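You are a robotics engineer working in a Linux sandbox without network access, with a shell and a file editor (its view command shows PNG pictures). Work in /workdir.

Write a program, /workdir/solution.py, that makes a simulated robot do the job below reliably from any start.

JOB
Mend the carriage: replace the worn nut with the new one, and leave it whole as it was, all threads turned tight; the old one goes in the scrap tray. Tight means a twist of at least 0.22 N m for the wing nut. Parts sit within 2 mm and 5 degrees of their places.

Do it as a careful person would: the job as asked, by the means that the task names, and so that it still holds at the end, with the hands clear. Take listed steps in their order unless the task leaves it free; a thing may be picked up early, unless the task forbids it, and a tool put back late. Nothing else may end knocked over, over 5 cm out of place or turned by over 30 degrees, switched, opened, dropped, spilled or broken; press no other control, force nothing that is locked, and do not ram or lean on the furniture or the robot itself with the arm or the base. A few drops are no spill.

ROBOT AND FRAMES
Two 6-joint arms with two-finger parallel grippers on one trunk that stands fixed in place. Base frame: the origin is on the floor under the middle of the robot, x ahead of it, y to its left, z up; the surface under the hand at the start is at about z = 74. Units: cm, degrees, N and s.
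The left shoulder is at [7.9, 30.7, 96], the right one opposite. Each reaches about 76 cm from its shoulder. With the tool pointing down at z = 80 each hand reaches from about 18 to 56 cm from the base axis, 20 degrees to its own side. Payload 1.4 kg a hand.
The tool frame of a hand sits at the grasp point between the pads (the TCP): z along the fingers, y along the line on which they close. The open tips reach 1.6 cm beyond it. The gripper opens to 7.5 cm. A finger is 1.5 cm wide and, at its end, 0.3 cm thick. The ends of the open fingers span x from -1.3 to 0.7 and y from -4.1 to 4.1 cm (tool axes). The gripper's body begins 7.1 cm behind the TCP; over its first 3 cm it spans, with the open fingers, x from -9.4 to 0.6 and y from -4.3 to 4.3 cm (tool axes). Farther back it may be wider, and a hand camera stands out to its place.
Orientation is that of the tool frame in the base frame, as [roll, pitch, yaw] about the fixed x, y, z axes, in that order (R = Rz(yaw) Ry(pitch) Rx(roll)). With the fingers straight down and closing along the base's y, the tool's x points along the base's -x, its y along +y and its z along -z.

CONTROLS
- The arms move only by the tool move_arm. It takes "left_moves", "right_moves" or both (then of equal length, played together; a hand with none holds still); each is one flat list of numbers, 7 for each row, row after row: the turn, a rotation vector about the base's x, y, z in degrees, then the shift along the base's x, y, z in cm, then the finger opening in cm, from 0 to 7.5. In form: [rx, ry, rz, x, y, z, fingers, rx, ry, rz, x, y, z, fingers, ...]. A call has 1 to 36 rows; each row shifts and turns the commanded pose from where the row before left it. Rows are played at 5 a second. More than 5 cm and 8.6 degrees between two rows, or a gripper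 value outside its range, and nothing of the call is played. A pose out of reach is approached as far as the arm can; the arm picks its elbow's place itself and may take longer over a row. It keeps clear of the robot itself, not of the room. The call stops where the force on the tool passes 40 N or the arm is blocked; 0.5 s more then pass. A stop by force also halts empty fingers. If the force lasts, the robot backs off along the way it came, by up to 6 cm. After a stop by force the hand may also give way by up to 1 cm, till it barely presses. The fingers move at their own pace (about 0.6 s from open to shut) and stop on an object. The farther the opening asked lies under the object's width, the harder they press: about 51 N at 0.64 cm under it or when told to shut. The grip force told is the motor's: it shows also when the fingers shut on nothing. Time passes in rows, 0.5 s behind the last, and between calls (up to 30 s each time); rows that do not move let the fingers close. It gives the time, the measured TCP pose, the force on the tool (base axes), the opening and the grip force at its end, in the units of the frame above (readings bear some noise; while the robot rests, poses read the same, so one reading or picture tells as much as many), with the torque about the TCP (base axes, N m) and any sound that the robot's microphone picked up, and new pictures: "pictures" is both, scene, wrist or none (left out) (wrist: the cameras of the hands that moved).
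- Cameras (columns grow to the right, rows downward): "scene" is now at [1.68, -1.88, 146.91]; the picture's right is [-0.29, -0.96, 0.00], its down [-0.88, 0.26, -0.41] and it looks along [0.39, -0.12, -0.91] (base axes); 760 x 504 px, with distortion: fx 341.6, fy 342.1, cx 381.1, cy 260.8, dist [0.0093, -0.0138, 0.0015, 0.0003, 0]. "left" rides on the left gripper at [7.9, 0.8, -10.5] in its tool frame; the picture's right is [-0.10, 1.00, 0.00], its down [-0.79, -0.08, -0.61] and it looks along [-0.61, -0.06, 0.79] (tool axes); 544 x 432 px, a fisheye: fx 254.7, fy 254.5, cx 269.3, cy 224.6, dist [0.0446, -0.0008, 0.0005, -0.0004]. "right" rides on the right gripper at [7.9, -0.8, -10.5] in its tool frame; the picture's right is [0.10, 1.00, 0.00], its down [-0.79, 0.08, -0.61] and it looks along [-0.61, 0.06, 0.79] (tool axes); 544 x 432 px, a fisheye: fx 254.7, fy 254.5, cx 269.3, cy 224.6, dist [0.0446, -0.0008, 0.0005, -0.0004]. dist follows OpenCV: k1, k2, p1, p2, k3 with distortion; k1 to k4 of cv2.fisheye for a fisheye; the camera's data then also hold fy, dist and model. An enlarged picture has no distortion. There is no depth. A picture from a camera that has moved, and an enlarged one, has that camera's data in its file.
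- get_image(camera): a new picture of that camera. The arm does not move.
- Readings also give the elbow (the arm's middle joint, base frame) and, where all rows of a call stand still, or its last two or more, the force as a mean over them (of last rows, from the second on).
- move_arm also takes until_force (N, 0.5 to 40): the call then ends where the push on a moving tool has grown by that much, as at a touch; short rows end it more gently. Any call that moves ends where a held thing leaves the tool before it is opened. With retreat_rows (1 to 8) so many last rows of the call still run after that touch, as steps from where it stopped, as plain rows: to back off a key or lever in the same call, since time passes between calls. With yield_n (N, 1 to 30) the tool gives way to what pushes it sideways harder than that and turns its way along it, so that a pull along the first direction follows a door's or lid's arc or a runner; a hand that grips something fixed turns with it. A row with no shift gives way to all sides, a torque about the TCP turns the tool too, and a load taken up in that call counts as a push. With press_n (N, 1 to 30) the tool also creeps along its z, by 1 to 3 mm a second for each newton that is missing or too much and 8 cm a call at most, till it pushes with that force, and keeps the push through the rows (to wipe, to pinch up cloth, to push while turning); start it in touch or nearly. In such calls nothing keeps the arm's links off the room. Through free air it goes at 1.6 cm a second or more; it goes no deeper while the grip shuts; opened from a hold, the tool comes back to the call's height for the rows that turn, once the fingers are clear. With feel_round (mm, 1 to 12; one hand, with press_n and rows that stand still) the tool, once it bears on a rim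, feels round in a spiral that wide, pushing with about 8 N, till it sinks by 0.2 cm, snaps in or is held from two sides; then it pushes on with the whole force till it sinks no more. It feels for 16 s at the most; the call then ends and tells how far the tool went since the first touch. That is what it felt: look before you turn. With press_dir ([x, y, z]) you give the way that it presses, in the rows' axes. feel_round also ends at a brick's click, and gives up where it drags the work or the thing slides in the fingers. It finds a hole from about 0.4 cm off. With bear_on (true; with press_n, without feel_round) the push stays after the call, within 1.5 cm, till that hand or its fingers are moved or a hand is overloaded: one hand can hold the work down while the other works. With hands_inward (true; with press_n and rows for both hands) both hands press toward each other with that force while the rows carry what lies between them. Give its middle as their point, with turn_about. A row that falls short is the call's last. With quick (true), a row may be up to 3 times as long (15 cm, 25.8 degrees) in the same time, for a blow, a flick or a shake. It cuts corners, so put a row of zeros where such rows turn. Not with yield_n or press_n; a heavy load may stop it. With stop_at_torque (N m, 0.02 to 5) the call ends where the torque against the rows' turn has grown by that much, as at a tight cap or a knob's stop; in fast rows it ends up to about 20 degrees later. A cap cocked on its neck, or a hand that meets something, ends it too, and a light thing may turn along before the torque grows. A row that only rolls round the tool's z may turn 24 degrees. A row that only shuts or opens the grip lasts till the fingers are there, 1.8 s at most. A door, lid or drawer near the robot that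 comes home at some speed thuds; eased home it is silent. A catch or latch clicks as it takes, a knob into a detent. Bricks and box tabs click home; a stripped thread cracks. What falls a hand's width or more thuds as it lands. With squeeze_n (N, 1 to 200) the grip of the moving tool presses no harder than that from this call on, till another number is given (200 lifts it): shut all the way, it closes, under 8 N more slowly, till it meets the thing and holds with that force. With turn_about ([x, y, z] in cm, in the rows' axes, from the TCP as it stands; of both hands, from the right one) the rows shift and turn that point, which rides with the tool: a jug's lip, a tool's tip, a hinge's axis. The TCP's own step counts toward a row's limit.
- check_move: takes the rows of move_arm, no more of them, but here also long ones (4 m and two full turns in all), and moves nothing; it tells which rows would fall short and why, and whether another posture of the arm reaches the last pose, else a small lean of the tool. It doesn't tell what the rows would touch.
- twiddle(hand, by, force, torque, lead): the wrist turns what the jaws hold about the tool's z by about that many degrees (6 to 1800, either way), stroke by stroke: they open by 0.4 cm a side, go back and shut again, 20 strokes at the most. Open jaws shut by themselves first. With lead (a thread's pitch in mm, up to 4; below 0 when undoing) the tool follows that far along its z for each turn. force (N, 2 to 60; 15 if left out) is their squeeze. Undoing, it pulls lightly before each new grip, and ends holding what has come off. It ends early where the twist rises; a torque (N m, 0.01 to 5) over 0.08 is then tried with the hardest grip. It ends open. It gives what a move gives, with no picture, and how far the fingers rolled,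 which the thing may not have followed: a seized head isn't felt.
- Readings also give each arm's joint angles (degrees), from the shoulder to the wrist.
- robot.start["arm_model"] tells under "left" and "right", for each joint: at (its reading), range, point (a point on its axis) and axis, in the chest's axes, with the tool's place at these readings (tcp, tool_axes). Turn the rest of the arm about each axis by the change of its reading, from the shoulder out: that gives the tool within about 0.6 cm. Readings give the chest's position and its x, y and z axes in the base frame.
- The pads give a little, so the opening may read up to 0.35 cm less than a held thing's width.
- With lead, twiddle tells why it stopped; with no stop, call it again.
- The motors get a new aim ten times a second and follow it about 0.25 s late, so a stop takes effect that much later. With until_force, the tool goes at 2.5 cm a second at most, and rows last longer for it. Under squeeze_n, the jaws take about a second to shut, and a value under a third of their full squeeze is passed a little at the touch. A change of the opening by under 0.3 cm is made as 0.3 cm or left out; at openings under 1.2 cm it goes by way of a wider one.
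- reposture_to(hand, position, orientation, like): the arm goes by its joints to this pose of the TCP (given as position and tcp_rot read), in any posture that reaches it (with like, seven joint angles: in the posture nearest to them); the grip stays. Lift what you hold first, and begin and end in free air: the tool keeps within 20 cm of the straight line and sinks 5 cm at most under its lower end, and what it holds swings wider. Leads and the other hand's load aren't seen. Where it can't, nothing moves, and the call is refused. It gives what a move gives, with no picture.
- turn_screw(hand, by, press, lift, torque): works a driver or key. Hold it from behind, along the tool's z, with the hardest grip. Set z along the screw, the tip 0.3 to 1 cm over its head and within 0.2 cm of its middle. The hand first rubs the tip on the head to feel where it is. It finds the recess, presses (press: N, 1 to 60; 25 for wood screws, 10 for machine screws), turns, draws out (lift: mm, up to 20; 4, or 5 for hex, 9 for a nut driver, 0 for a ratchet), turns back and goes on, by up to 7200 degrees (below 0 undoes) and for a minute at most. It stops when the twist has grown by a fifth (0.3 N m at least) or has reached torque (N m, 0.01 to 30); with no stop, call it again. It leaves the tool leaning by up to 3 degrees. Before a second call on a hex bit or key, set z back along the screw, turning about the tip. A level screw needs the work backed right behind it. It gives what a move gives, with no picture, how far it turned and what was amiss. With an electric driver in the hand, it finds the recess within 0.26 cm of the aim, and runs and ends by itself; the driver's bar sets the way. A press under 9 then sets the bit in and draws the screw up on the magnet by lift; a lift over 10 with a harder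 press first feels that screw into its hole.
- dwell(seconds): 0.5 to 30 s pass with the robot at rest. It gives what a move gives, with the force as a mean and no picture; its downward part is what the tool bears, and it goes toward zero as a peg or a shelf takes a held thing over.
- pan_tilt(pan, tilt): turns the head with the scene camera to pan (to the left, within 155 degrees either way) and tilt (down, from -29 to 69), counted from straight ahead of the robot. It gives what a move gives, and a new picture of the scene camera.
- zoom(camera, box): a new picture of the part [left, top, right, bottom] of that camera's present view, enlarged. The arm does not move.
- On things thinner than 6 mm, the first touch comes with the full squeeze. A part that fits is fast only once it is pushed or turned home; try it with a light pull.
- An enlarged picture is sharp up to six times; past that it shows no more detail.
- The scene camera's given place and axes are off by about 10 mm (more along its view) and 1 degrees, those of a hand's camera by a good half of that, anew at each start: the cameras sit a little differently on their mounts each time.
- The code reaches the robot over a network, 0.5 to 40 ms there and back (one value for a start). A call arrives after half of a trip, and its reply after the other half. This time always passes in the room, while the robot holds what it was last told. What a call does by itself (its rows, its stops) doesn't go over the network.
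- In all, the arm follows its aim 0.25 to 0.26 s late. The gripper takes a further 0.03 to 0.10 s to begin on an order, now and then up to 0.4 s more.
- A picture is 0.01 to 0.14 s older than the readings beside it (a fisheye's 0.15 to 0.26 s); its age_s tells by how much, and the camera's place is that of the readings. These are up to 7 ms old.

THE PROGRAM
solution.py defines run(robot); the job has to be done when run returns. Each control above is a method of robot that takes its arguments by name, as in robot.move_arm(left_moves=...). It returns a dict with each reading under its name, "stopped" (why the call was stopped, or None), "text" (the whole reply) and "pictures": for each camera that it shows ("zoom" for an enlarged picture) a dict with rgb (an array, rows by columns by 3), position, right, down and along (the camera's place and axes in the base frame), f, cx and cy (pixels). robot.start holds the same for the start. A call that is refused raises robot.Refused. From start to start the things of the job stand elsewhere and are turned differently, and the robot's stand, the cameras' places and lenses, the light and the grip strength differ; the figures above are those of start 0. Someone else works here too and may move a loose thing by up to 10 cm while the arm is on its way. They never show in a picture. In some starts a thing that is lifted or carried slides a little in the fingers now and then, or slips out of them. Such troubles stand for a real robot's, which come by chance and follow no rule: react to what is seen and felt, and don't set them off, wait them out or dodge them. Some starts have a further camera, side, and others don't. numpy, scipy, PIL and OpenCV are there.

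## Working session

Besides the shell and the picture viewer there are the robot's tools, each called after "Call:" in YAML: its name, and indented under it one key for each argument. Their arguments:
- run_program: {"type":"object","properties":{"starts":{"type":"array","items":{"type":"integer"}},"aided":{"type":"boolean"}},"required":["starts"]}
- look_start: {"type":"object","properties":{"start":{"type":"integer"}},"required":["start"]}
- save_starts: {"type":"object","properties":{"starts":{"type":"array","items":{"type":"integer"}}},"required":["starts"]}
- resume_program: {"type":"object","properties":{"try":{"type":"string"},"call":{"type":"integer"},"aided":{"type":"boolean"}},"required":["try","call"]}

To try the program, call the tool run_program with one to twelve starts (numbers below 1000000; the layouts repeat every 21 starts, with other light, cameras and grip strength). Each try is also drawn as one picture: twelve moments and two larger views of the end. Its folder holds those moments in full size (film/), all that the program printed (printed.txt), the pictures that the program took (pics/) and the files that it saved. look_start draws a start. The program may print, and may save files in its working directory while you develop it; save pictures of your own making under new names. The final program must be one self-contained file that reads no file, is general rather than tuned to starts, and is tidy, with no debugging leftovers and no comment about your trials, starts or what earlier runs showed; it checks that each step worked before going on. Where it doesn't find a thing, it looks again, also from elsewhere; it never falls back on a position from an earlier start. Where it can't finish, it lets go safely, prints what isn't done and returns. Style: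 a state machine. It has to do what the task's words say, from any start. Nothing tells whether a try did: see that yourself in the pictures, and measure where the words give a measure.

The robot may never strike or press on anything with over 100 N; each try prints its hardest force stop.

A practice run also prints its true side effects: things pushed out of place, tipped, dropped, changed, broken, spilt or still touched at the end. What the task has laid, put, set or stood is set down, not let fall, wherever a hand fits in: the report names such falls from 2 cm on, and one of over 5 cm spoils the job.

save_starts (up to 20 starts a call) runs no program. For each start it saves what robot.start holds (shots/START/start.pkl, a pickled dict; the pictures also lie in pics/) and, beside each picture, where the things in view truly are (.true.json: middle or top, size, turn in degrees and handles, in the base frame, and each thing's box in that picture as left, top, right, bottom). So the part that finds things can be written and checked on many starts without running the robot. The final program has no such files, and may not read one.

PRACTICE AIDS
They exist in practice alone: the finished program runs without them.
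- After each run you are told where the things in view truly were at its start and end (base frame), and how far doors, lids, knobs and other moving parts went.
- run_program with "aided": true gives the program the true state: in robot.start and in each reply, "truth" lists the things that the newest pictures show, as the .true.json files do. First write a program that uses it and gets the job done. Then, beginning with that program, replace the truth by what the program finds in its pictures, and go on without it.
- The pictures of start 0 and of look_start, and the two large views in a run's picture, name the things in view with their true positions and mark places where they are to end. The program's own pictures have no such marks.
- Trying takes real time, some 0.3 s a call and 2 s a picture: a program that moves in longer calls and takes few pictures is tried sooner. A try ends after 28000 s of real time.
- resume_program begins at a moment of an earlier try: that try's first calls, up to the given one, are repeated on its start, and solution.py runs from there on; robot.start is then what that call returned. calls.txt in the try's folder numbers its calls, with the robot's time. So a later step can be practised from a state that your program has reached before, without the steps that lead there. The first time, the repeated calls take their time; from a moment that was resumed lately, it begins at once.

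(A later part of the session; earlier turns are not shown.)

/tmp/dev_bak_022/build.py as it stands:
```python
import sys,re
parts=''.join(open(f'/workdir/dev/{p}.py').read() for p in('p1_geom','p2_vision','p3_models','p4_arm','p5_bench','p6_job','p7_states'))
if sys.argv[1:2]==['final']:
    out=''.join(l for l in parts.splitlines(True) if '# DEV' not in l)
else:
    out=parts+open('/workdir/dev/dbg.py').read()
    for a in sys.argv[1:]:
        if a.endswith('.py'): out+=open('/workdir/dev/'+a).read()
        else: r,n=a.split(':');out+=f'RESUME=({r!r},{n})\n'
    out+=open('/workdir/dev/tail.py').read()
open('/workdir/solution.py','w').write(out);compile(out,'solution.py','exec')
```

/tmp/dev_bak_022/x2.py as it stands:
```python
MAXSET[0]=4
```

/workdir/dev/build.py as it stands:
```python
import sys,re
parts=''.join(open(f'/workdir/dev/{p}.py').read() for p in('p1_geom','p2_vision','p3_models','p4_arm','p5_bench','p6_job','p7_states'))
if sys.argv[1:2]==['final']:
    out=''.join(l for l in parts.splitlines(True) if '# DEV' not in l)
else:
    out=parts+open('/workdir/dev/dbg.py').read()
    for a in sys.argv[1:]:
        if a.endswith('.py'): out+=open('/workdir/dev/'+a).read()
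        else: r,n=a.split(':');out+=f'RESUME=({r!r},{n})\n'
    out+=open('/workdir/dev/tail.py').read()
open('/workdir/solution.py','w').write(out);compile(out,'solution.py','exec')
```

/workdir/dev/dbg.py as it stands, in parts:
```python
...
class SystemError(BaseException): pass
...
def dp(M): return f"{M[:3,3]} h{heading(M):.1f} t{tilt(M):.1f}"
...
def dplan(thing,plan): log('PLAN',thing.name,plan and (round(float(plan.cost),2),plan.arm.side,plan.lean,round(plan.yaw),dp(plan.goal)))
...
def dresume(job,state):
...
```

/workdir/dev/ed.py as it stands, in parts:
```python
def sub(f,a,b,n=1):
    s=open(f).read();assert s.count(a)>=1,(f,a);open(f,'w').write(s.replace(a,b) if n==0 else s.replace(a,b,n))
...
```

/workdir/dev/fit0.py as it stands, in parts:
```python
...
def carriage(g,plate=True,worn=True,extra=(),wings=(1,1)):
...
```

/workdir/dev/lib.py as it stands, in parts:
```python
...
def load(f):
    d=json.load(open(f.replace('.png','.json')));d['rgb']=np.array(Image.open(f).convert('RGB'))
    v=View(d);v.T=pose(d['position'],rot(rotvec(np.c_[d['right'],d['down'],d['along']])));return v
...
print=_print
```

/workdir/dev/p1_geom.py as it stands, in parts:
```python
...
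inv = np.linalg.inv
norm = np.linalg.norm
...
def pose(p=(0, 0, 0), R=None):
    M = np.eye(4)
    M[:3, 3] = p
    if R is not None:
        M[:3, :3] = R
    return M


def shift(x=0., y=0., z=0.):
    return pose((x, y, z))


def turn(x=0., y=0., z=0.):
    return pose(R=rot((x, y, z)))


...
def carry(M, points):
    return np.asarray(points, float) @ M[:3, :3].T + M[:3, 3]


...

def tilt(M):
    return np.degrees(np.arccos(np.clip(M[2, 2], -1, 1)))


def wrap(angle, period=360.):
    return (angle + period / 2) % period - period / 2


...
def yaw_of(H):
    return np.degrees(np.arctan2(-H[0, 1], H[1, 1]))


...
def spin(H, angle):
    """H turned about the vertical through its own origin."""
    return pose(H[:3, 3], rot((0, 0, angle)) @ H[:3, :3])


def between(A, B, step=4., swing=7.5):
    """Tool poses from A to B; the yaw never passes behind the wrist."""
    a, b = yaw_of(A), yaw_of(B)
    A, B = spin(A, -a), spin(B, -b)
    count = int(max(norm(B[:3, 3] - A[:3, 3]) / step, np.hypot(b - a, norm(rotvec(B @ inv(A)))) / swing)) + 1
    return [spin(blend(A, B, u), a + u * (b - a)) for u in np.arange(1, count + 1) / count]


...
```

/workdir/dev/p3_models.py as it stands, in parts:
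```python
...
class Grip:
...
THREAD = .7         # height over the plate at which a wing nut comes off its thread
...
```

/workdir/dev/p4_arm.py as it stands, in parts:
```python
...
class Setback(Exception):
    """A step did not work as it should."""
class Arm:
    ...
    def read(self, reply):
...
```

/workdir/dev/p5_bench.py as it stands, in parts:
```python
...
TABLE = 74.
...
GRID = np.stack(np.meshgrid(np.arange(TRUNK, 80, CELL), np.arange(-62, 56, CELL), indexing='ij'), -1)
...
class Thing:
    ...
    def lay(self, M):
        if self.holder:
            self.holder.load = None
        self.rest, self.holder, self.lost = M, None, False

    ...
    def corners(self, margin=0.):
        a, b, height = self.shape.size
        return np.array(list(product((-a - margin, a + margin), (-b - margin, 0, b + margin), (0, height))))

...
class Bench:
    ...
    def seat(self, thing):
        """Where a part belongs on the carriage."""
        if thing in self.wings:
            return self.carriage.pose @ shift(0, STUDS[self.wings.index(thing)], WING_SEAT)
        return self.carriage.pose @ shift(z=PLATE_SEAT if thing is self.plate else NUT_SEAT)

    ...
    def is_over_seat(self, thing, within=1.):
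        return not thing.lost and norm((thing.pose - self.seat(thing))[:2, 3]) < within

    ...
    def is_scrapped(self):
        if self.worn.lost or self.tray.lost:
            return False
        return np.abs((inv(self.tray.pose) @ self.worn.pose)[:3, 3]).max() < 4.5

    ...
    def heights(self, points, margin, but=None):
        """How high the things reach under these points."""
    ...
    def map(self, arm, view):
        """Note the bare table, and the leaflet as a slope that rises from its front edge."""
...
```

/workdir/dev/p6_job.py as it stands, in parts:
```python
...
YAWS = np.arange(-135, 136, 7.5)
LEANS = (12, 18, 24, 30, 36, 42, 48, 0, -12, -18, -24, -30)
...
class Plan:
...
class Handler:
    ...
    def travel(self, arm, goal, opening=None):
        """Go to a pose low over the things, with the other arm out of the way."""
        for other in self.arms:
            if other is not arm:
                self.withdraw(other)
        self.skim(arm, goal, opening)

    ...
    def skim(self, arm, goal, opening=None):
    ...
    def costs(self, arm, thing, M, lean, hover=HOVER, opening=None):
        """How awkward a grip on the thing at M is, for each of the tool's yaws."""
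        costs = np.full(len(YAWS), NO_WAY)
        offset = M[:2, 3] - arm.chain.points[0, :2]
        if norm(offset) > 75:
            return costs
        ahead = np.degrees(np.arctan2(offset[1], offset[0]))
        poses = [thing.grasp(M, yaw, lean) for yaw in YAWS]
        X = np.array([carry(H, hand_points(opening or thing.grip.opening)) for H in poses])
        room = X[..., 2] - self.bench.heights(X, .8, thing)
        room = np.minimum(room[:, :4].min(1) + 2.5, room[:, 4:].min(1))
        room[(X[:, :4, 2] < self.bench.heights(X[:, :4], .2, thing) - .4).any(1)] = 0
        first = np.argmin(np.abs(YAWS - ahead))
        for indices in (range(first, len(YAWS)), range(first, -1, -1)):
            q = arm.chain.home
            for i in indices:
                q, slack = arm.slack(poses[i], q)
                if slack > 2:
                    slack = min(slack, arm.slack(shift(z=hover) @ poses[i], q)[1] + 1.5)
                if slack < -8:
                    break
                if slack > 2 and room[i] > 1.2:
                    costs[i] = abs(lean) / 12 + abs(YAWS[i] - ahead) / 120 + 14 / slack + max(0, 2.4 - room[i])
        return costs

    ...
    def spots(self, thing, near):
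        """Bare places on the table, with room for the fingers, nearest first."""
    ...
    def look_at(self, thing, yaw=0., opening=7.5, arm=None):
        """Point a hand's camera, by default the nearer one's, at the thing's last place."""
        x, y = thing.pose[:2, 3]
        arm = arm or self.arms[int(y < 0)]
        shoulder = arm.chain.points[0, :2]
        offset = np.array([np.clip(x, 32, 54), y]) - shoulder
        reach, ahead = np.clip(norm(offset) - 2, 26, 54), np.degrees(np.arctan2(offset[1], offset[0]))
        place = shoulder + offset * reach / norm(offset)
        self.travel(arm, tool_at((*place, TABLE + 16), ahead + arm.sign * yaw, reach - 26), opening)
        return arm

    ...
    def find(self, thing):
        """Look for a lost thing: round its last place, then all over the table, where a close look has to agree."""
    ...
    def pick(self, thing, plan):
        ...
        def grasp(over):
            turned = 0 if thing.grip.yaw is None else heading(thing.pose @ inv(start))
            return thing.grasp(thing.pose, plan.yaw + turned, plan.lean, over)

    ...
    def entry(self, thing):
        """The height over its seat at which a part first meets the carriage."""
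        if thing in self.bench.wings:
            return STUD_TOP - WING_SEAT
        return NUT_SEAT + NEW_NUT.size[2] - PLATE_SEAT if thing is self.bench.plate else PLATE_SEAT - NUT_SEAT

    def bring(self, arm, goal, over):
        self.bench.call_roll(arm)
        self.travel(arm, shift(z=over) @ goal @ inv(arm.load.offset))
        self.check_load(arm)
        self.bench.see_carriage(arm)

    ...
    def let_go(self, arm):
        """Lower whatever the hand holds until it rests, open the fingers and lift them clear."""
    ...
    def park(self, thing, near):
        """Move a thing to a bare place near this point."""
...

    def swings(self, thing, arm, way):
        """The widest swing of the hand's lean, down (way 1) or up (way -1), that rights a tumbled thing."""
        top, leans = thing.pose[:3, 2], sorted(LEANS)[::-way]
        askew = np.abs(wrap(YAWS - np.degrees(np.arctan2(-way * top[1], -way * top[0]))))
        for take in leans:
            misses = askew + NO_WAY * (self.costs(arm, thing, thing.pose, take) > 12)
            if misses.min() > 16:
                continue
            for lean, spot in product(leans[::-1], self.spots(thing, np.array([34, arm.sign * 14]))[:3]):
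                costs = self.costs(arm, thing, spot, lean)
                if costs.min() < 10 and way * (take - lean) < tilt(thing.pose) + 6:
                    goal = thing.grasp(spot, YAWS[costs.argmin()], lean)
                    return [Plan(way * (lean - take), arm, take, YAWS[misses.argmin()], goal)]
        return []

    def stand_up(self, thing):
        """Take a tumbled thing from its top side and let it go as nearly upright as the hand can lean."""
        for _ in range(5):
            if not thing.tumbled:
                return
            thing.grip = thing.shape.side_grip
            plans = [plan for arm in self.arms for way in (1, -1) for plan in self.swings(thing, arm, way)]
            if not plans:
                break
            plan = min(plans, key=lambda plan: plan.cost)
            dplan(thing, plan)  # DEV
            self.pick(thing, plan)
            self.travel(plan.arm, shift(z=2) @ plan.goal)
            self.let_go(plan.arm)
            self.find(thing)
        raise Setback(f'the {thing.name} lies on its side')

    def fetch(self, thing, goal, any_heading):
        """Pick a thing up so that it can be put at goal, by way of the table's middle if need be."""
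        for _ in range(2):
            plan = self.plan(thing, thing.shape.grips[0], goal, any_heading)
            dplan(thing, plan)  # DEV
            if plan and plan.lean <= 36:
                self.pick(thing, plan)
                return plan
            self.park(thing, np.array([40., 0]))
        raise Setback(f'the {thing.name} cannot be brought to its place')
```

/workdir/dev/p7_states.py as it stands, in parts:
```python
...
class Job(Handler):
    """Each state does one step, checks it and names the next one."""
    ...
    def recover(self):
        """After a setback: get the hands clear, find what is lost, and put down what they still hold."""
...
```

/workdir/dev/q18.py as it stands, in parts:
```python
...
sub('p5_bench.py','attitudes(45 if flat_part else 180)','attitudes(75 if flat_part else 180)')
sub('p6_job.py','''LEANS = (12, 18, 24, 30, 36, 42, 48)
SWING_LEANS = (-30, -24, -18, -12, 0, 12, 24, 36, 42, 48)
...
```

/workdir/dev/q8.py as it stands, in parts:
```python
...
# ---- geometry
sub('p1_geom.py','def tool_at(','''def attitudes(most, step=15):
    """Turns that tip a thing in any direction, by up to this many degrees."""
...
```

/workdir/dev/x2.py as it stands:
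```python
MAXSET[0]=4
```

View /workdir/pics/m.png

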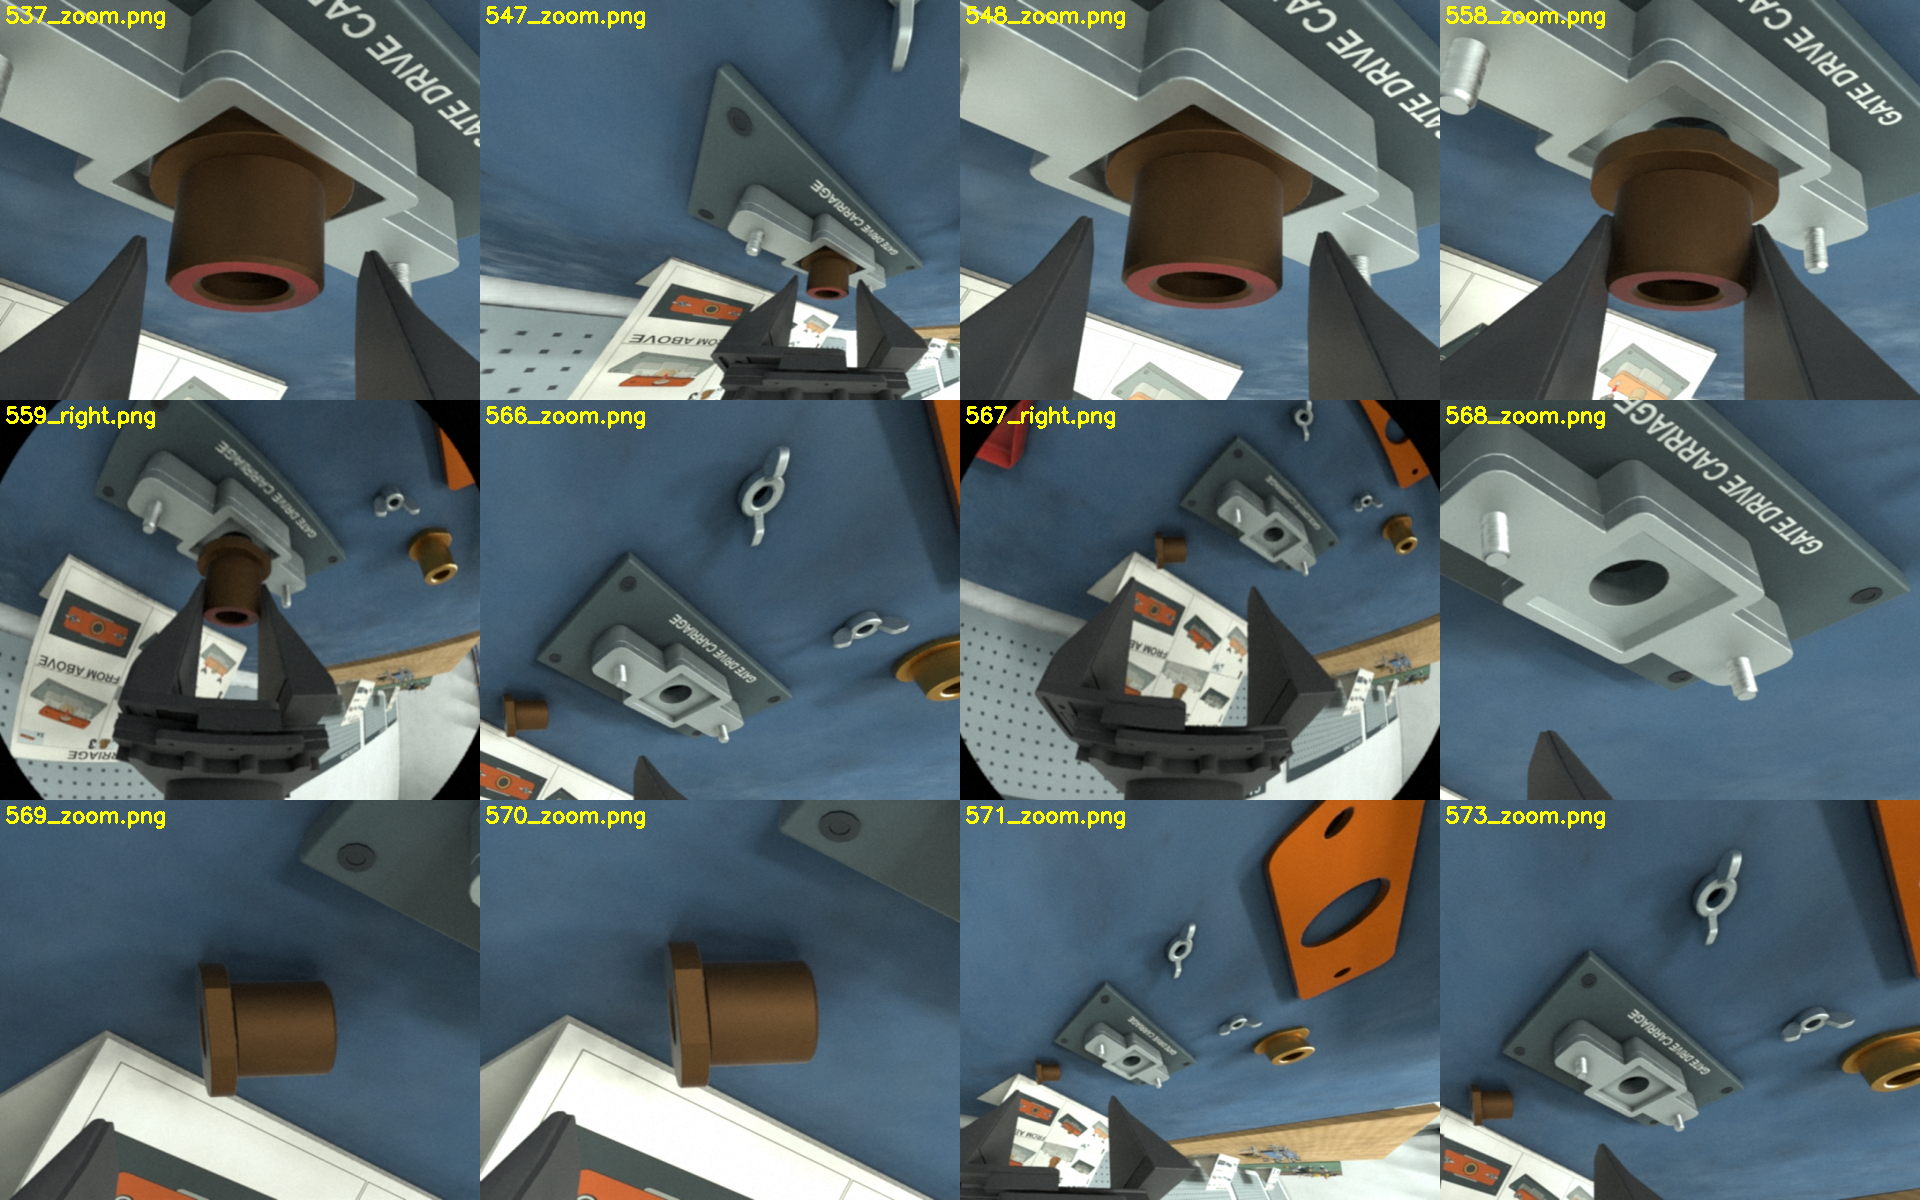

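```bash
cd /workdir; for d in runs/0{25,28,31,32,43,54,58,59,60}_*; do if grep -q "left the tool\|slipped" $d/printed.txt 2>/dev/null; then echo "== $d: $(grep -c . $d/printed.txt)"; grep -v "at call" $d/printed.txt | cut -c1-110 | uniq -c | head -8; fi; done; ls -d runs/0{25,28,31,32,43,54,58,59,60}_* | wc -l; cat dev/x4.py dev/x6.py; cat dev/ed.py; cat dev/s.sh
```

```text
== runs/025_start1: 70
      1 STATE survey call 0 t 0.0 cpu 1
      1 STATE take_off_wing_nuts call 36 t 28.6 cpu 8
      1 STATE take_off_plate call 331 t 509.8 cpu 20
      1    # 352 stopped in row 3 (right hand): the held thing left the tool; the commanded pose is now the measured o
      1 take_off_plate: the right arm was stopped: stopped in row 3 (right hand): the held thing left the tool; the co
      1 STATE take_off_plate call 357 t 535.6 cpu 21
      1 STATE scrap_worn_nut call 399 t 577.7 cpu 22
      1 STATE seat_new_nut call 426 t 610.9 cpu 23
== runs/025_start17: 36
      1 STATE survey call 0 t 0.0 cpu 1
      1 STATE take_off_wing_nuts call 38 t 28.5 cpu 10
      1    # 203 stopped in row 6 (left hand): the held thing left the tool; the commanded pose is now the measured on
      1 take_off_wing_nuts: the left arm was stopped: stopped in row 6 (left hand): the held thing left the tool; the 
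      1 STATE take_off_wing_nuts call 207 t 302.6 cpu 18
      1    # 218 stopped in row 12 (left hand): the held thing left the tool; the commanded pose is now the measured o
      1 take_off_wing_nuts: the left arm was stopped: stopped in row 12 (left hand): the held thing left the tool; the
      1 STATE take_off_wing_nuts call 221 t 320.7 cpu 19
== runs/031_start135: 3
      1 take_off_plate: the left arm was stopped: stopped in row 10 (left hand): the held thing left the tool; the com
      1 recover: the keeper plate slipped out of the fingers
== runs/032_start189: 4
      1 take_off_plate: the right arm was stopped: stopped in row 3 (right hand): the held thing left the tool; the co
      1 recover: the keeper plate slipped out of the fingers
      1    regrip 797 0.29 [-0.12  0.08 -0.78]
== runs/032_start204: 8
      1 seat_new_nut: the left arm was stopped: stopped in row 9 (left hand): the held thing left the tool; the comman
      1 recover: the new nut slipped out of the fingers
      1 seat_new_nut: the left arm was stopped: stopped in row 10 (left hand): the held thing left the tool; the comma
      1 recover: the new nut slipped out of the fingers
      1 put_on_plate: the wing nut has been moved
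== runs/043_start195: 3
      1 put_on_plate: the left arm was stopped: stopped in row 9 (left hand): the held thing left the tool; the comman
      1 recover: the keeper plate slipped out of the fingers
== runs/043_start210: 3
      1 take_off_plate: the right arm was stopped: stopped in row 11 (right hand): the held thing left the tool; the c
      1 recover: the keeper plate slipped out of the fingers
== runs/043_start214: 3
      1 take_off_plate: the left arm was stopped: stopped in row 3 (left hand): the held thing left the tool; the comm
      1 recover: the keeper plate slipped out of the fingers
== runs/060_start400: 4
      1 take_off_plate: the right arm was stopped: stopped in row 4 (right hand): the held thing left the tool; the co
      1 recover: the keeper plate slipped out of the fingers
      1 put_on_plate: the right arm was stopped: stopped in row 7 (right hand): the held thing left the tool; the comm
      1 recover: the keeper plate slipped out of the fingers
== runs/060_start414: 14
      1 scrap_worn_nut: the right arm was stopped: stopped in row 7 (right hand): the held thing left the tool; the co
      1 recover: the worn nut slipped out of the fingers
     11 scrap_worn_nut: the worn nut lies on its side
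      1 Not done: scrap worn nut, seat new nut, put on plate, put on wing nuts, check scrap tray, clear hands
100

def drops(job,which,count,tip=0,seed=0):
    rng=np.random.default_rng(seed+int(time.time()*1000)%100000);b=job.bench
    for k in range(count):
        thing=which(b)
        try:
            plan=job.plan(thing,thing.shape.grips[0],flat(thing.pose,thing.pose[2,3]),thing is not b.plate) 
            if not plan: print('no plan');break
            job.pick(thing,plan);arm=plan.arm
            C=b.carriage.pose
            for _ in range(200):
                p=carry(C,(rng.uniform(-9,1),rng.uniform(-12,12),0)) if not tip else np.array([rng.uniform(34,40),rng.uniform(-12,12),TABLE])
                M=pose(p)@turn(z=heading(thing.pose)+rng.uniform(-25,25))
                H=M@inv(thing.offset)
                if tip: H=spin(H,-yaw_of(H)+rng.uniform(-60,60));H=pose(H[:3,3])@H@inv(pose(H[:3,3])) if 0 else H@turn(y=-tip)
                X=np.r_[carry(H,hand_points(arm.width)),carry(H@thing.offset,lattice(1,*thing.shape.size[:2]))]
                H=shift(z=(b.heights(X,2.,thing)+1.4+rng.uniform(0,1.5)-X[:,2]).max())@H
                if arm.slack(H,arm.q)[1]>6: break
            job.travel(arm,H)
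            print(f'DROP {k} {thing.name} at call {DR[0].n} from',dp(inv(C)@thing.pose))
            thing.lay(thing.pose);thing.lost=True
            arm.grip(7.5)
            for attempt in range(3):
                try: job.recover();break
                except Setback as e: print('  setback in recover',e,DR[0].n)
            else: break
            print('  recovered at',DR[0].n,dp(thing.pose),dtruth(thing.name,thing.pose))
        except Setback as e:
            print('  setback',e,DR[0].n)
            job.recover()
    raise SystemError('stop')

def natural_drops(job,which,count,xs=(-8,-1)):
    rng=np.random.default_rng(int(time.time()*1000)%100000);b=job.bench
    for k in range(count):
        thing=which(b)
        try:
            if b.is_over_seat(thing) or tilt(thing.pose)>3 or thing.pose[2,3]>TABLE+.3: job.park(thing,np.array([37.,b.carriage.pose[1,3]]))
            plan=job.fetch(thing,b.seat(thing),False);arm=plan.arm
            C=b.carriage.pose
            M=shift(rng.uniform(*xs),rng.uniform(-1.5,1.5))@spin(flat(plan.goal,TABLE),rng.uniform(-6,6))
            H=M@inv(thing.offset)
            X=np.r_[carry(H,hand_points(arm.width)),carry(H@thing.offset,lattice(1,*thing.shape.size[:2]))]
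            H=shift(z=(b.heights(X,2.,thing)+1.4+rng.uniform(0,1.)-X[:,2]).max())@H
            job.travel(arm,H)
            print(f'DROP {k} {thing.name} at call {DR[0].n} from',dp(inv(C)@thing.pose))
            thing.lay(thing.pose);thing.lost=True
            arm.grip(7.5)
            for attempt in range(3):
                try: job.recover();break
                except Setback as e: print('  setback in recover',e,DR[0].n)
            else: break
            print('  recovered at',DR[0].n,dp(inv(C)@thing.pose),dtruth(thing.name,thing.pose))
        except Setback as e:
            print('  setback',e,DR[0].n)
            job.recover()
    raise SystemError('stop')
Job.put_on_plate=lambda job: natural_drops(job,lambda b:b.plate,8)
def sub(f,a,b,n=1):
    s=open(f).read();assert s.count(a)>=1,(f,a);open(f,'w').write(s.replace(a,b) if n==0 else s.replace(a,b,n))
def between(f,a,b,new):
    s=open(f).read();i=s.index(a);j=s.index(b,i) if b else len(s);open(f,'w').write(s[:i]+new+s[j:])
#!/bin/bash
# s.sh RUN from to : detail lines between call numbers
awk -v a=$2 -v b=$3 '{if(match($0,/\[[0-9]+\]/)){n=substr($0,RSTART+1,RLENGTH-2)+0} if(n>=a&&n<=b)print}' ../runs/$1/detail.txt | grep -v "^ *File\|^    [a-z]*[_.(= ].*(\|Traceback\|^ *[~^]\|^$\|run_path" | cut -c1-${4:-170}
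```

```bash
cd /workdir/dev; ls ../runs/058_*/ | head -60; cat q19.py | head -60
```

```text
../runs/058_start337/:
calls.txt
detail.txt
film
film.png
log.pkl
pics
printed.txt
sights.pkl
solution.py
state_0.pkl
state_1051.pkl
state_1056.pkl
state_26.pkl
state_382.pkl
state_425.pkl
state_463.pkl
state_51.pkl
state_517.pkl
state_574.pkl
state_623.pkl
state_7.pkl
state_825.pkl

../runs/058_start339/:
calls.txt
detail.txt
film
film.png
log.pkl
pics
printed.txt
sights.pkl
solution.py
state_0.pkl
state_26.pkl
state_314.pkl
state_358.pkl
state_397.pkl
state_457.pkl
state_472.pkl
state_51.pkl
state_529.pkl
state_574.pkl
state_7.pkl
state_774.pkl
state_925.pkl
state_932.pkl

../runs/058_start343/:
calls.txt
detail.txt
film
film.png
log.pkl
pics
printed.txt
sights.pkl
solution.py
state_0.pkl
exec(open('ed.py').read())
between('p5_bench.py','    def spot(self, arm, thing, view):','    def call_roll(','''    def hunches_standing(self, thing, middles):
        """Guesses, offsets and doubt for a thing that stands on the table at one of these middles."""
        step, reach = (.4, 3.2) if thing.shape.area > 50 else (.15, 1.5)
        for x, y, _ in middles:
            guesses = [shift(x, y, TABLE) @ turn(z=angle) for angle in thing.headings(10)]
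            yield guesses, lattice(step, reach, reach), UPRIGHT

    def hunches_on_top(self, thing):
        """The same for the level tops of the other things round its last place."""
        places = lattice(CELL, 11, 11) + flat(thing.pose, 0)[:3, 3]
        floors = self.heights(places, 0, thing)
        for floor, count in zip(*np.unique(floors, return_counts=True)):
            if TABLE < floor < TABLE + 5 and count * CELL ** 2 > 15:
                level = places[floors == floor]
                middle = level[np.argmin(norm(level - level.mean(0), axis=1))]
                guesses = [pose(middle) @ shift(z=floor) @ turn(z=angle) for angle in thing.headings(12)]
                yield guesses, level - middle, ANYHOW

    def hunches_tumbled(self, thing, middles, eye):
        """The same for a part that leans on something or lies on its side."""
        half, flat_part = thing.shape.size[2] / 2, thing is self.plate
        turns = [R @ turn(z=angle) for R in attitudes(75 if flat_part else 180)
                 for angle in thing.headings(10 if flat_part else 20)]
        offsets = lattice(.4, 2, 2) if flat_part else lattice(.15, .9, .9)
        for middle in middles:
            ray = middle + np.linspace(.4, 0, 30)[:, None] * (eye - middle)
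            middle = ray[ray[:, 2] < self.heights(ray, 0, thing) + half + .7][0]
            yield [pose(middle) @ R @ shift(z=-half) for R in turns], offsets, LOOSE

    def spot(self, arm, thing, hunches):
        """Follow the hunches and take the best match; one that stands upright on something has to be clear."""
        matches = []
        for match in filter(None, (self.sight(arm, thing, *hunch) for hunch in hunches)):
            matches.append(match)
            if match.share > .95 and match.count > 70:
                break
        return any(self.accept(arm, thing, match, .82 * (tilt(arm.camera @ match.M) < 8))
                   for match in sorted(matches, key=lambda match: -match.count * match.share))

    def spot_on_seat(self, arm, thing):
        """See if a lost part has dropped back to where it belongs."""
        seat = self.seat(thing)
        if thing is self.tray or norm((thing.pose - seat)[:2, 3]) > 12:
            return False
        if thing in self.wings:
            return self.see_on_stud(arm, thing)
        guesses = [seat @ shift(z=1) @ turn(z=angle) for angle in sweep(10, 5)]
        match = self.sight(arm, thing, guesses, lattice(.2, 1.2, 1.2, 1.2), ANYHOW, least=.85)
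        if match:
            thing.lay(arm.camera @ match.M)
        return bool(match)

    def search(self, arm, thing, close):
        """Try every way of spotting a lost thing; close to its last place, also on top of the others."""
        self.see_carriage(arm)
        middles = self.candidates(arm, thing, arm.look())
        hunches = list(self.hunches_standing(thing, middles))
        if thing is not self.tray:
            hunches += self.hunches_tumbled(thing, middles[:2], arm.camera[:3, 3])
```

```bash
cd /workdir/dev; cat > off.py <<'E'
exec(open('lib.py').read())
def offline(run,state):
    global RESUME
    d=glob.glob('/workdir/runs/'+run)[0]
    fs=sorted(glob.glob(d+'/state_*.pkl'),key=lambda f:int(f.split('_')[-1][:-4]))
    D=next(D for D in (pickle.load(open(f,'rb')) for f in fs) if D['state']==state)
    class R: pass
    r=R();r.start=D['start'];r.D=D
    job=Job(r);DR[0]=r;RESUME=1;dresume(job,None);DR[0]=None;RESUME=None
    return job
def lying(p,head,tip=98.,h=2.15,half=2.,roll=0.):
    return pose((p[0],p[1],TABLE+h))@turn(z=head)@turn(y=tip)@turn(z=roll)@shift(z=-half)
E
cat > t34.py <<'E'
exec(open('off.py').read())
job=offline('058_start351','scrap_worn_nut');b=job.bench
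print(dp(b.carriage.pose))
t=b.worn;t.lay(lying((64.9,-.8),125));
for g in (t.shape.side_grip,Grip(7.5,4,(0,0,1.9))):
  t.grip=g
  for arm in job.arms:
    for lean in (30,36,42,48,54,60):
        c=job.costs(arm,t,t.pose,lean);print(g.opening,arm.side,lean,[(y,round(v,1)) for y,v in zip(YAWS.tolist(),c.tolist()) if v<20])
print(b.leaflet.max(),GRID[b.leaflet>0].min(0))
E
python3 t34.py
```

```text
[53.66  6.83 74.  ] h-2.6 t0.0
6.4 left 30 []
6.4 left 36 []
6.4 left 42 []
6.4 left 48 []
6.4 left 54 []
6.4 left 60 []
6.4 right 30 []
6.4 right 36 []
6.4 right 42 [(15.0, 5.8), (22.5, 5.2), (30.0, 5.7), (37.5, 8.5)]
6.4 right 48 [(15.0, 5.4), (22.5, 4.5), (30.0, 5.8), (37.5, 5.9), (45.0, 4.9), (52.5, 6.0)]
6.4 right 54 [(22.5, 6.0), (45.0, 6.3), (52.5, 6.4), (60.0, 6.7)]
6.4 right 60 []
7.5 left 30 []
7.5 left 36 []
7.5 left 42 []
7.5 left 48 []
7.5 left 54 []
7.5 left 60 []
7.5 right 30 []
7.5 right 36 []
7.5 right 42 [(15.0, 7.1), (22.5, 5.8)]
7.5 right 48 [(15.0, 5.3), (22.5, 4.6), (30.0, 4.6), (37.5, 5.3)]
7.5 right 54 [(22.5, 5.9), (37.5, 6.0), (45.0, 6.1)]
7.5 right 60 []
27.0 [ 68.25 -10.  ]
```

```bash
cd /workdir/dev; cat > q20.py <<'E'
exec(open('ed.py').read())
between('p6_job.py','    def swings(self, thing, arm, way):','    def fetch(','''    def open_table(self, thing, arm, lean):
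        """The hand's pose for letting a tumbled thing go where there is room all round, or None."""
        for spot in self.spots(thing, np.array([34, arm.sign * 14]))[:3]:
            costs = self.costs(arm, thing, spot, lean)
            if costs.min() < 10:
                return thing.grasp(spot, YAWS[costs.argmin()], lean)
        return None

    def swings(self, thing, arm, way):
        """The widest swing of the hand's lean, down (way 1) or up (way -1), that rights a tumbled thing."""
        leans, upside_down = sorted(LEANS)[::-way], tilt(thing.pose) > 160
        askew = np.abs(wrap(YAWS - bearing(-way * thing.pose[:3, 2]))) * (not upside_down)
        for take in leans:
            costs = self.costs(arm, thing, thing.pose, take)
            best = np.argmin(askew + costs)
            if askew[best] > 16 or costs[best] > 12:
                continue
            for lean in leans[::-1]:
                goal = self.open_table(thing, arm, lean) if way * (take - lean) < tilt(thing.pose) + 6 else None
                if goal is not None:
                    return [Plan(way * (lean - take), arm, take, YAWS[best], goal)]
        return []

    def rescues(self, thing, arm):
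        """Ways to bring a tumbled thing out of an awkward place; the closing fingers square it either way round."""
        askew = np.abs(wrap(YAWS - bearing(thing.pose[:3, 2]), 90))
        for lean in LEANS:
            costs = self.costs(arm, thing, thing.pose, lean) + askew / 6
            goal = self.open_table(thing, arm, lean) if costs.min() < 20 else None
            if goal is not None:
                yield Plan(costs.min(), arm, lean, YAWS[costs.argmin()], goal)

    def plan_righting(self, thing):
        """A swing if there is one, or else a rescue by a grip on the thing's middle; None if neither."""
        thing.grip = thing.shape.side_grip
        plans = [plan for arm in self.arms for way in (1, -1) for plan in self.swings(thing, arm, way)]
        if not plans:
            thing.grip = replace(thing.grip, middle=(0, 0, thing.shape.size[2] / 2))
            plans = [plan for arm in self.arms for plan in self.rescues(thing, arm)]
        return min(plans, key=lambda plan: plan.cost, default=None)

    def stand_up(self, thing):
        """Take a tumbled thing from its top side and let it go as nearly upright as the hand can lean."""
        while thing.tumbled:
            plan = self.plan_righting(thing)
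            dplan(thing, plan)  # DEV
            if not plan:
                break
            self.pick(thing, plan)
            self.travel(plan.arm, shift(z=2) @ plan.goal)
            self.let_go(plan.arm)
            self.find(thing)
        raise Setback(f'the {thing.name} lies on its side')

''')
sub('p6_job.py','''        while thing.tumbled:
            plan = self.plan_righting(thing)
''','''        for _ in range(5):
            if not thing.tumbled:
                return
            plan = self.plan_righting(thing)
''')
sub('p1_geom.py','''def tilt(M):''','''def bearing(vector):
    return np.degrees(np.arctan2(vector[1], vector[0]))


def tilt(M):''')
sub('p6_job.py','ahead = np.degrees(np.arctan2(offset[1], offset[0]))','ahead = bearing(offset)')
sub('p6_job.py','np.clip(norm(offset) - 2, 26, 54), np.degrees(np.arctan2(offset[1], offset[0]))','np.clip(norm(offset) - 2, 26, 54), bearing(offset)')
E
python3 q20.py; grep -n "arctan2" p?_*.py
cat > t35.py <<'E'
exec(open('off.py').read())
from multiprocessing import Pool
job=offline(sys.argv[1],'scrap_worn_nut');b=job.bench;C=b.carriage.pose
t={'worn':b.worn,'wing':b.wings[0]}[sys.argv[2]]
def one(a):
    x,y,h=a;p=C[:2,3]+(x,y)
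    M=lying(p,h) if t is b.worn else lying(p,h,108,.62,1.1)
    X=carry(M,t.corners(-.3));top=b.heights(X,0,t)
    if top.max()>top.min()+.01 or top.max()>TABLE+1.3: return ' '
    t.lay(shift(z=top.max()-TABLE)@M);t0=time.process_time();plan=job.plan_righting(t)
    if not plan: return '#'
    if t.grip is not t.shape.side_grip: return 'r'
    return 'S' if plan.cost<=-54 else 's'
xs=(-18,-13,-8,8,11,14);ys=(-20,-14,-7,0,7,14)
A=[(x,y,h) for x in xs for y in ys for h in range(0,360,45)]
t0=time.time()
with Pool(os.cpu_count()) as P: R=P.map(one,A)
print(dp(C),time.time()-t0,os.cpu_count())
for i,x in enumerate(xs): print(f'{x:4d}',' | '.join(''.join(R[(i*len(ys)+j)*8:(i*len(ys)+j+1)*8]) for j in range(len(ys))))
E
export OMP_NUM_THREADS=1 OPENBLAS_NUM_THREADS=1; timeout 550 python3 t35.py 058_start351 worn
```

```text
p1_geom.py:70:    return np.degrees(np.arctan2(M[1, 0] - M[0, 1], M[0, 0] + M[1, 1]))
p1_geom.py:74:    return np.degrees(np.arctan2(vector[1], vector[0]))
p1_geom.py:115:    return np.degrees(np.arctan2(-H[0, 1], H[1, 1]))
p2_vision.py:32:        return X[..., :2] / r * self.bend(np.minimum(np.arctan2(r, X[..., 2:]), 1.6)) * self.f + self.centre
[53.66  6.83 74.  ] h-2.6 t0.0 178.4802815914154 2
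 -18 SSSSSSSS | SSSSSSSS |          |          |          | S r S S 
 -13 SSSSSSSS | SSSSSSSS |  SS  SS  | S S S S  |   SS  SS |         
  -8 SSSSSSSS | ssSSSSSS |   S   S  | s S S S  |   S   s  | S r S r 
   8 sssSSSSs | sssSSSrs | ssrSSSrr | s r S r  | s S S s  | ssSSSSss
  11 ssrSSSrs | ssrrSSrr | ssrrSSrr | srrSSrrs | srSSSrss | ssSSSSss
  14 ssrrSSrr |          |          | rrrSrrrs | srrSSrrs | srrSSrrs
```

```bash
cd /workdir/dev; cat > x12.py <<'E'

def slips(job,thing,count,rng):
    b=job.bench
    for k in range(count):
        try:
            if b.is_over_seat(thing) and thing is not b.worn or tilt(thing.pose)>3: job.park(thing,np.array([37.,b.carriage.pose[1,3]]))
            wing=thing in b.wings;up=job.entry(thing)
            plan=job.fetch(thing,shift(z=THREAD*wing)@b.seat(thing),thing is not b.new);arm=plan.arm
            goal=shift(z=-THREAD*wing)@plan.goal
            outward=thing is b.worn or wing and rng.random()<.5
            if outward:
                job.bring(arm,goal,up+.6)
                p=b.tray.pose[:3,3]+(0,0,4.4) if thing is b.worn and arm.side=='right' else np.r_[goal[:2,3]+(-11,rng.uniform(-4,4)),TABLE+1.4]
                H=pose(p)@pose(R=thing.pose[:3,:3])@inv(thing.offset)
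                if thing is b.worn and arm.side=='right': H=spin(H,bearing(p-arm.chain.points[0])-yaw_of(H))
            else: H=shift(z=up+1.5)@goal@inv(thing.offset)
            follow,send=arm.follow,arm.send
            def leaky(rows,**o):
                del arm.send
                k=int(rng.integers(1,min(len(rows)-1,8))) if outward else int(rng.integers(max(1,len(rows)-7),len(rows)-1))
                rows=[np.array(r) for r in rows[:k+2]]
                for r in rows[k:]: r[6]=min(arm.width+1.2,7.5)
                send(rows);raise KeyError
            def marked(poses,lag,*a,**o):
                if len(a)==2: arm.send=leaky;del arm.follow
                follow(poses,lag,*a,**o)
            arm.follow=marked
            try: job.skim(arm,H)
            except KeyError: pass
            n=DR[0].n;C=b.carriage.pose;at=dp(inv(C)@thing.pose)
            thing.lay(thing.pose);thing.lost=True
            first=[];find=job.find
            def noting(t):
                find(t)
                if t is thing: first.append(dp(inv(C)@t.pose))
            job.find=noting
            for attempt in range(4):
                try: job.recover();ok=True;break
                except Setback as e: print('  setback in recover',e,DR[0].n);ok=False
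            del job.find
            print('OK  ' if ok else 'FAIL',thing.name,f'{n}..{DR[0].n}','from',at,'|',' > '.join(first))
            if not ok:
                for a in job.arms: job.let_go(a)
                thing.lost=True;thing.rest=None;return
            if thing is b.worn and b.is_scrapped(): return
        except Setback as e:
            print('  setback',e,DR[0].n)
            for a in job.arms:
                a.__dict__.pop('follow',None);a.__dict__.pop('send',None)
            job.recover()
SLIPS=[('worn',6),('new',5),('wing',4)]
def _slipping(job):
    b=job.bench;rng=np.random.default_rng(int(time.time()*1000)%100000)
    try:
        for name,count in SLIPS:
            slips(job,{'worn':b.worn,'new':b.new,'wing':b.wings[int(rng.integers(2))],'plate':b.plate}[name],count,rng)
            if name=='worn' and not b.worn.lost: _scrap(job)
    except Setback as e: print('ENDED',e,DR[0].n)
    raise SystemError('stop')
_scrap=Job.scrap_worn_nut
Job.scrap_worn_nut=_slipping
E
python3 build.py x2.py x12.py
```

```text
(no output)
```

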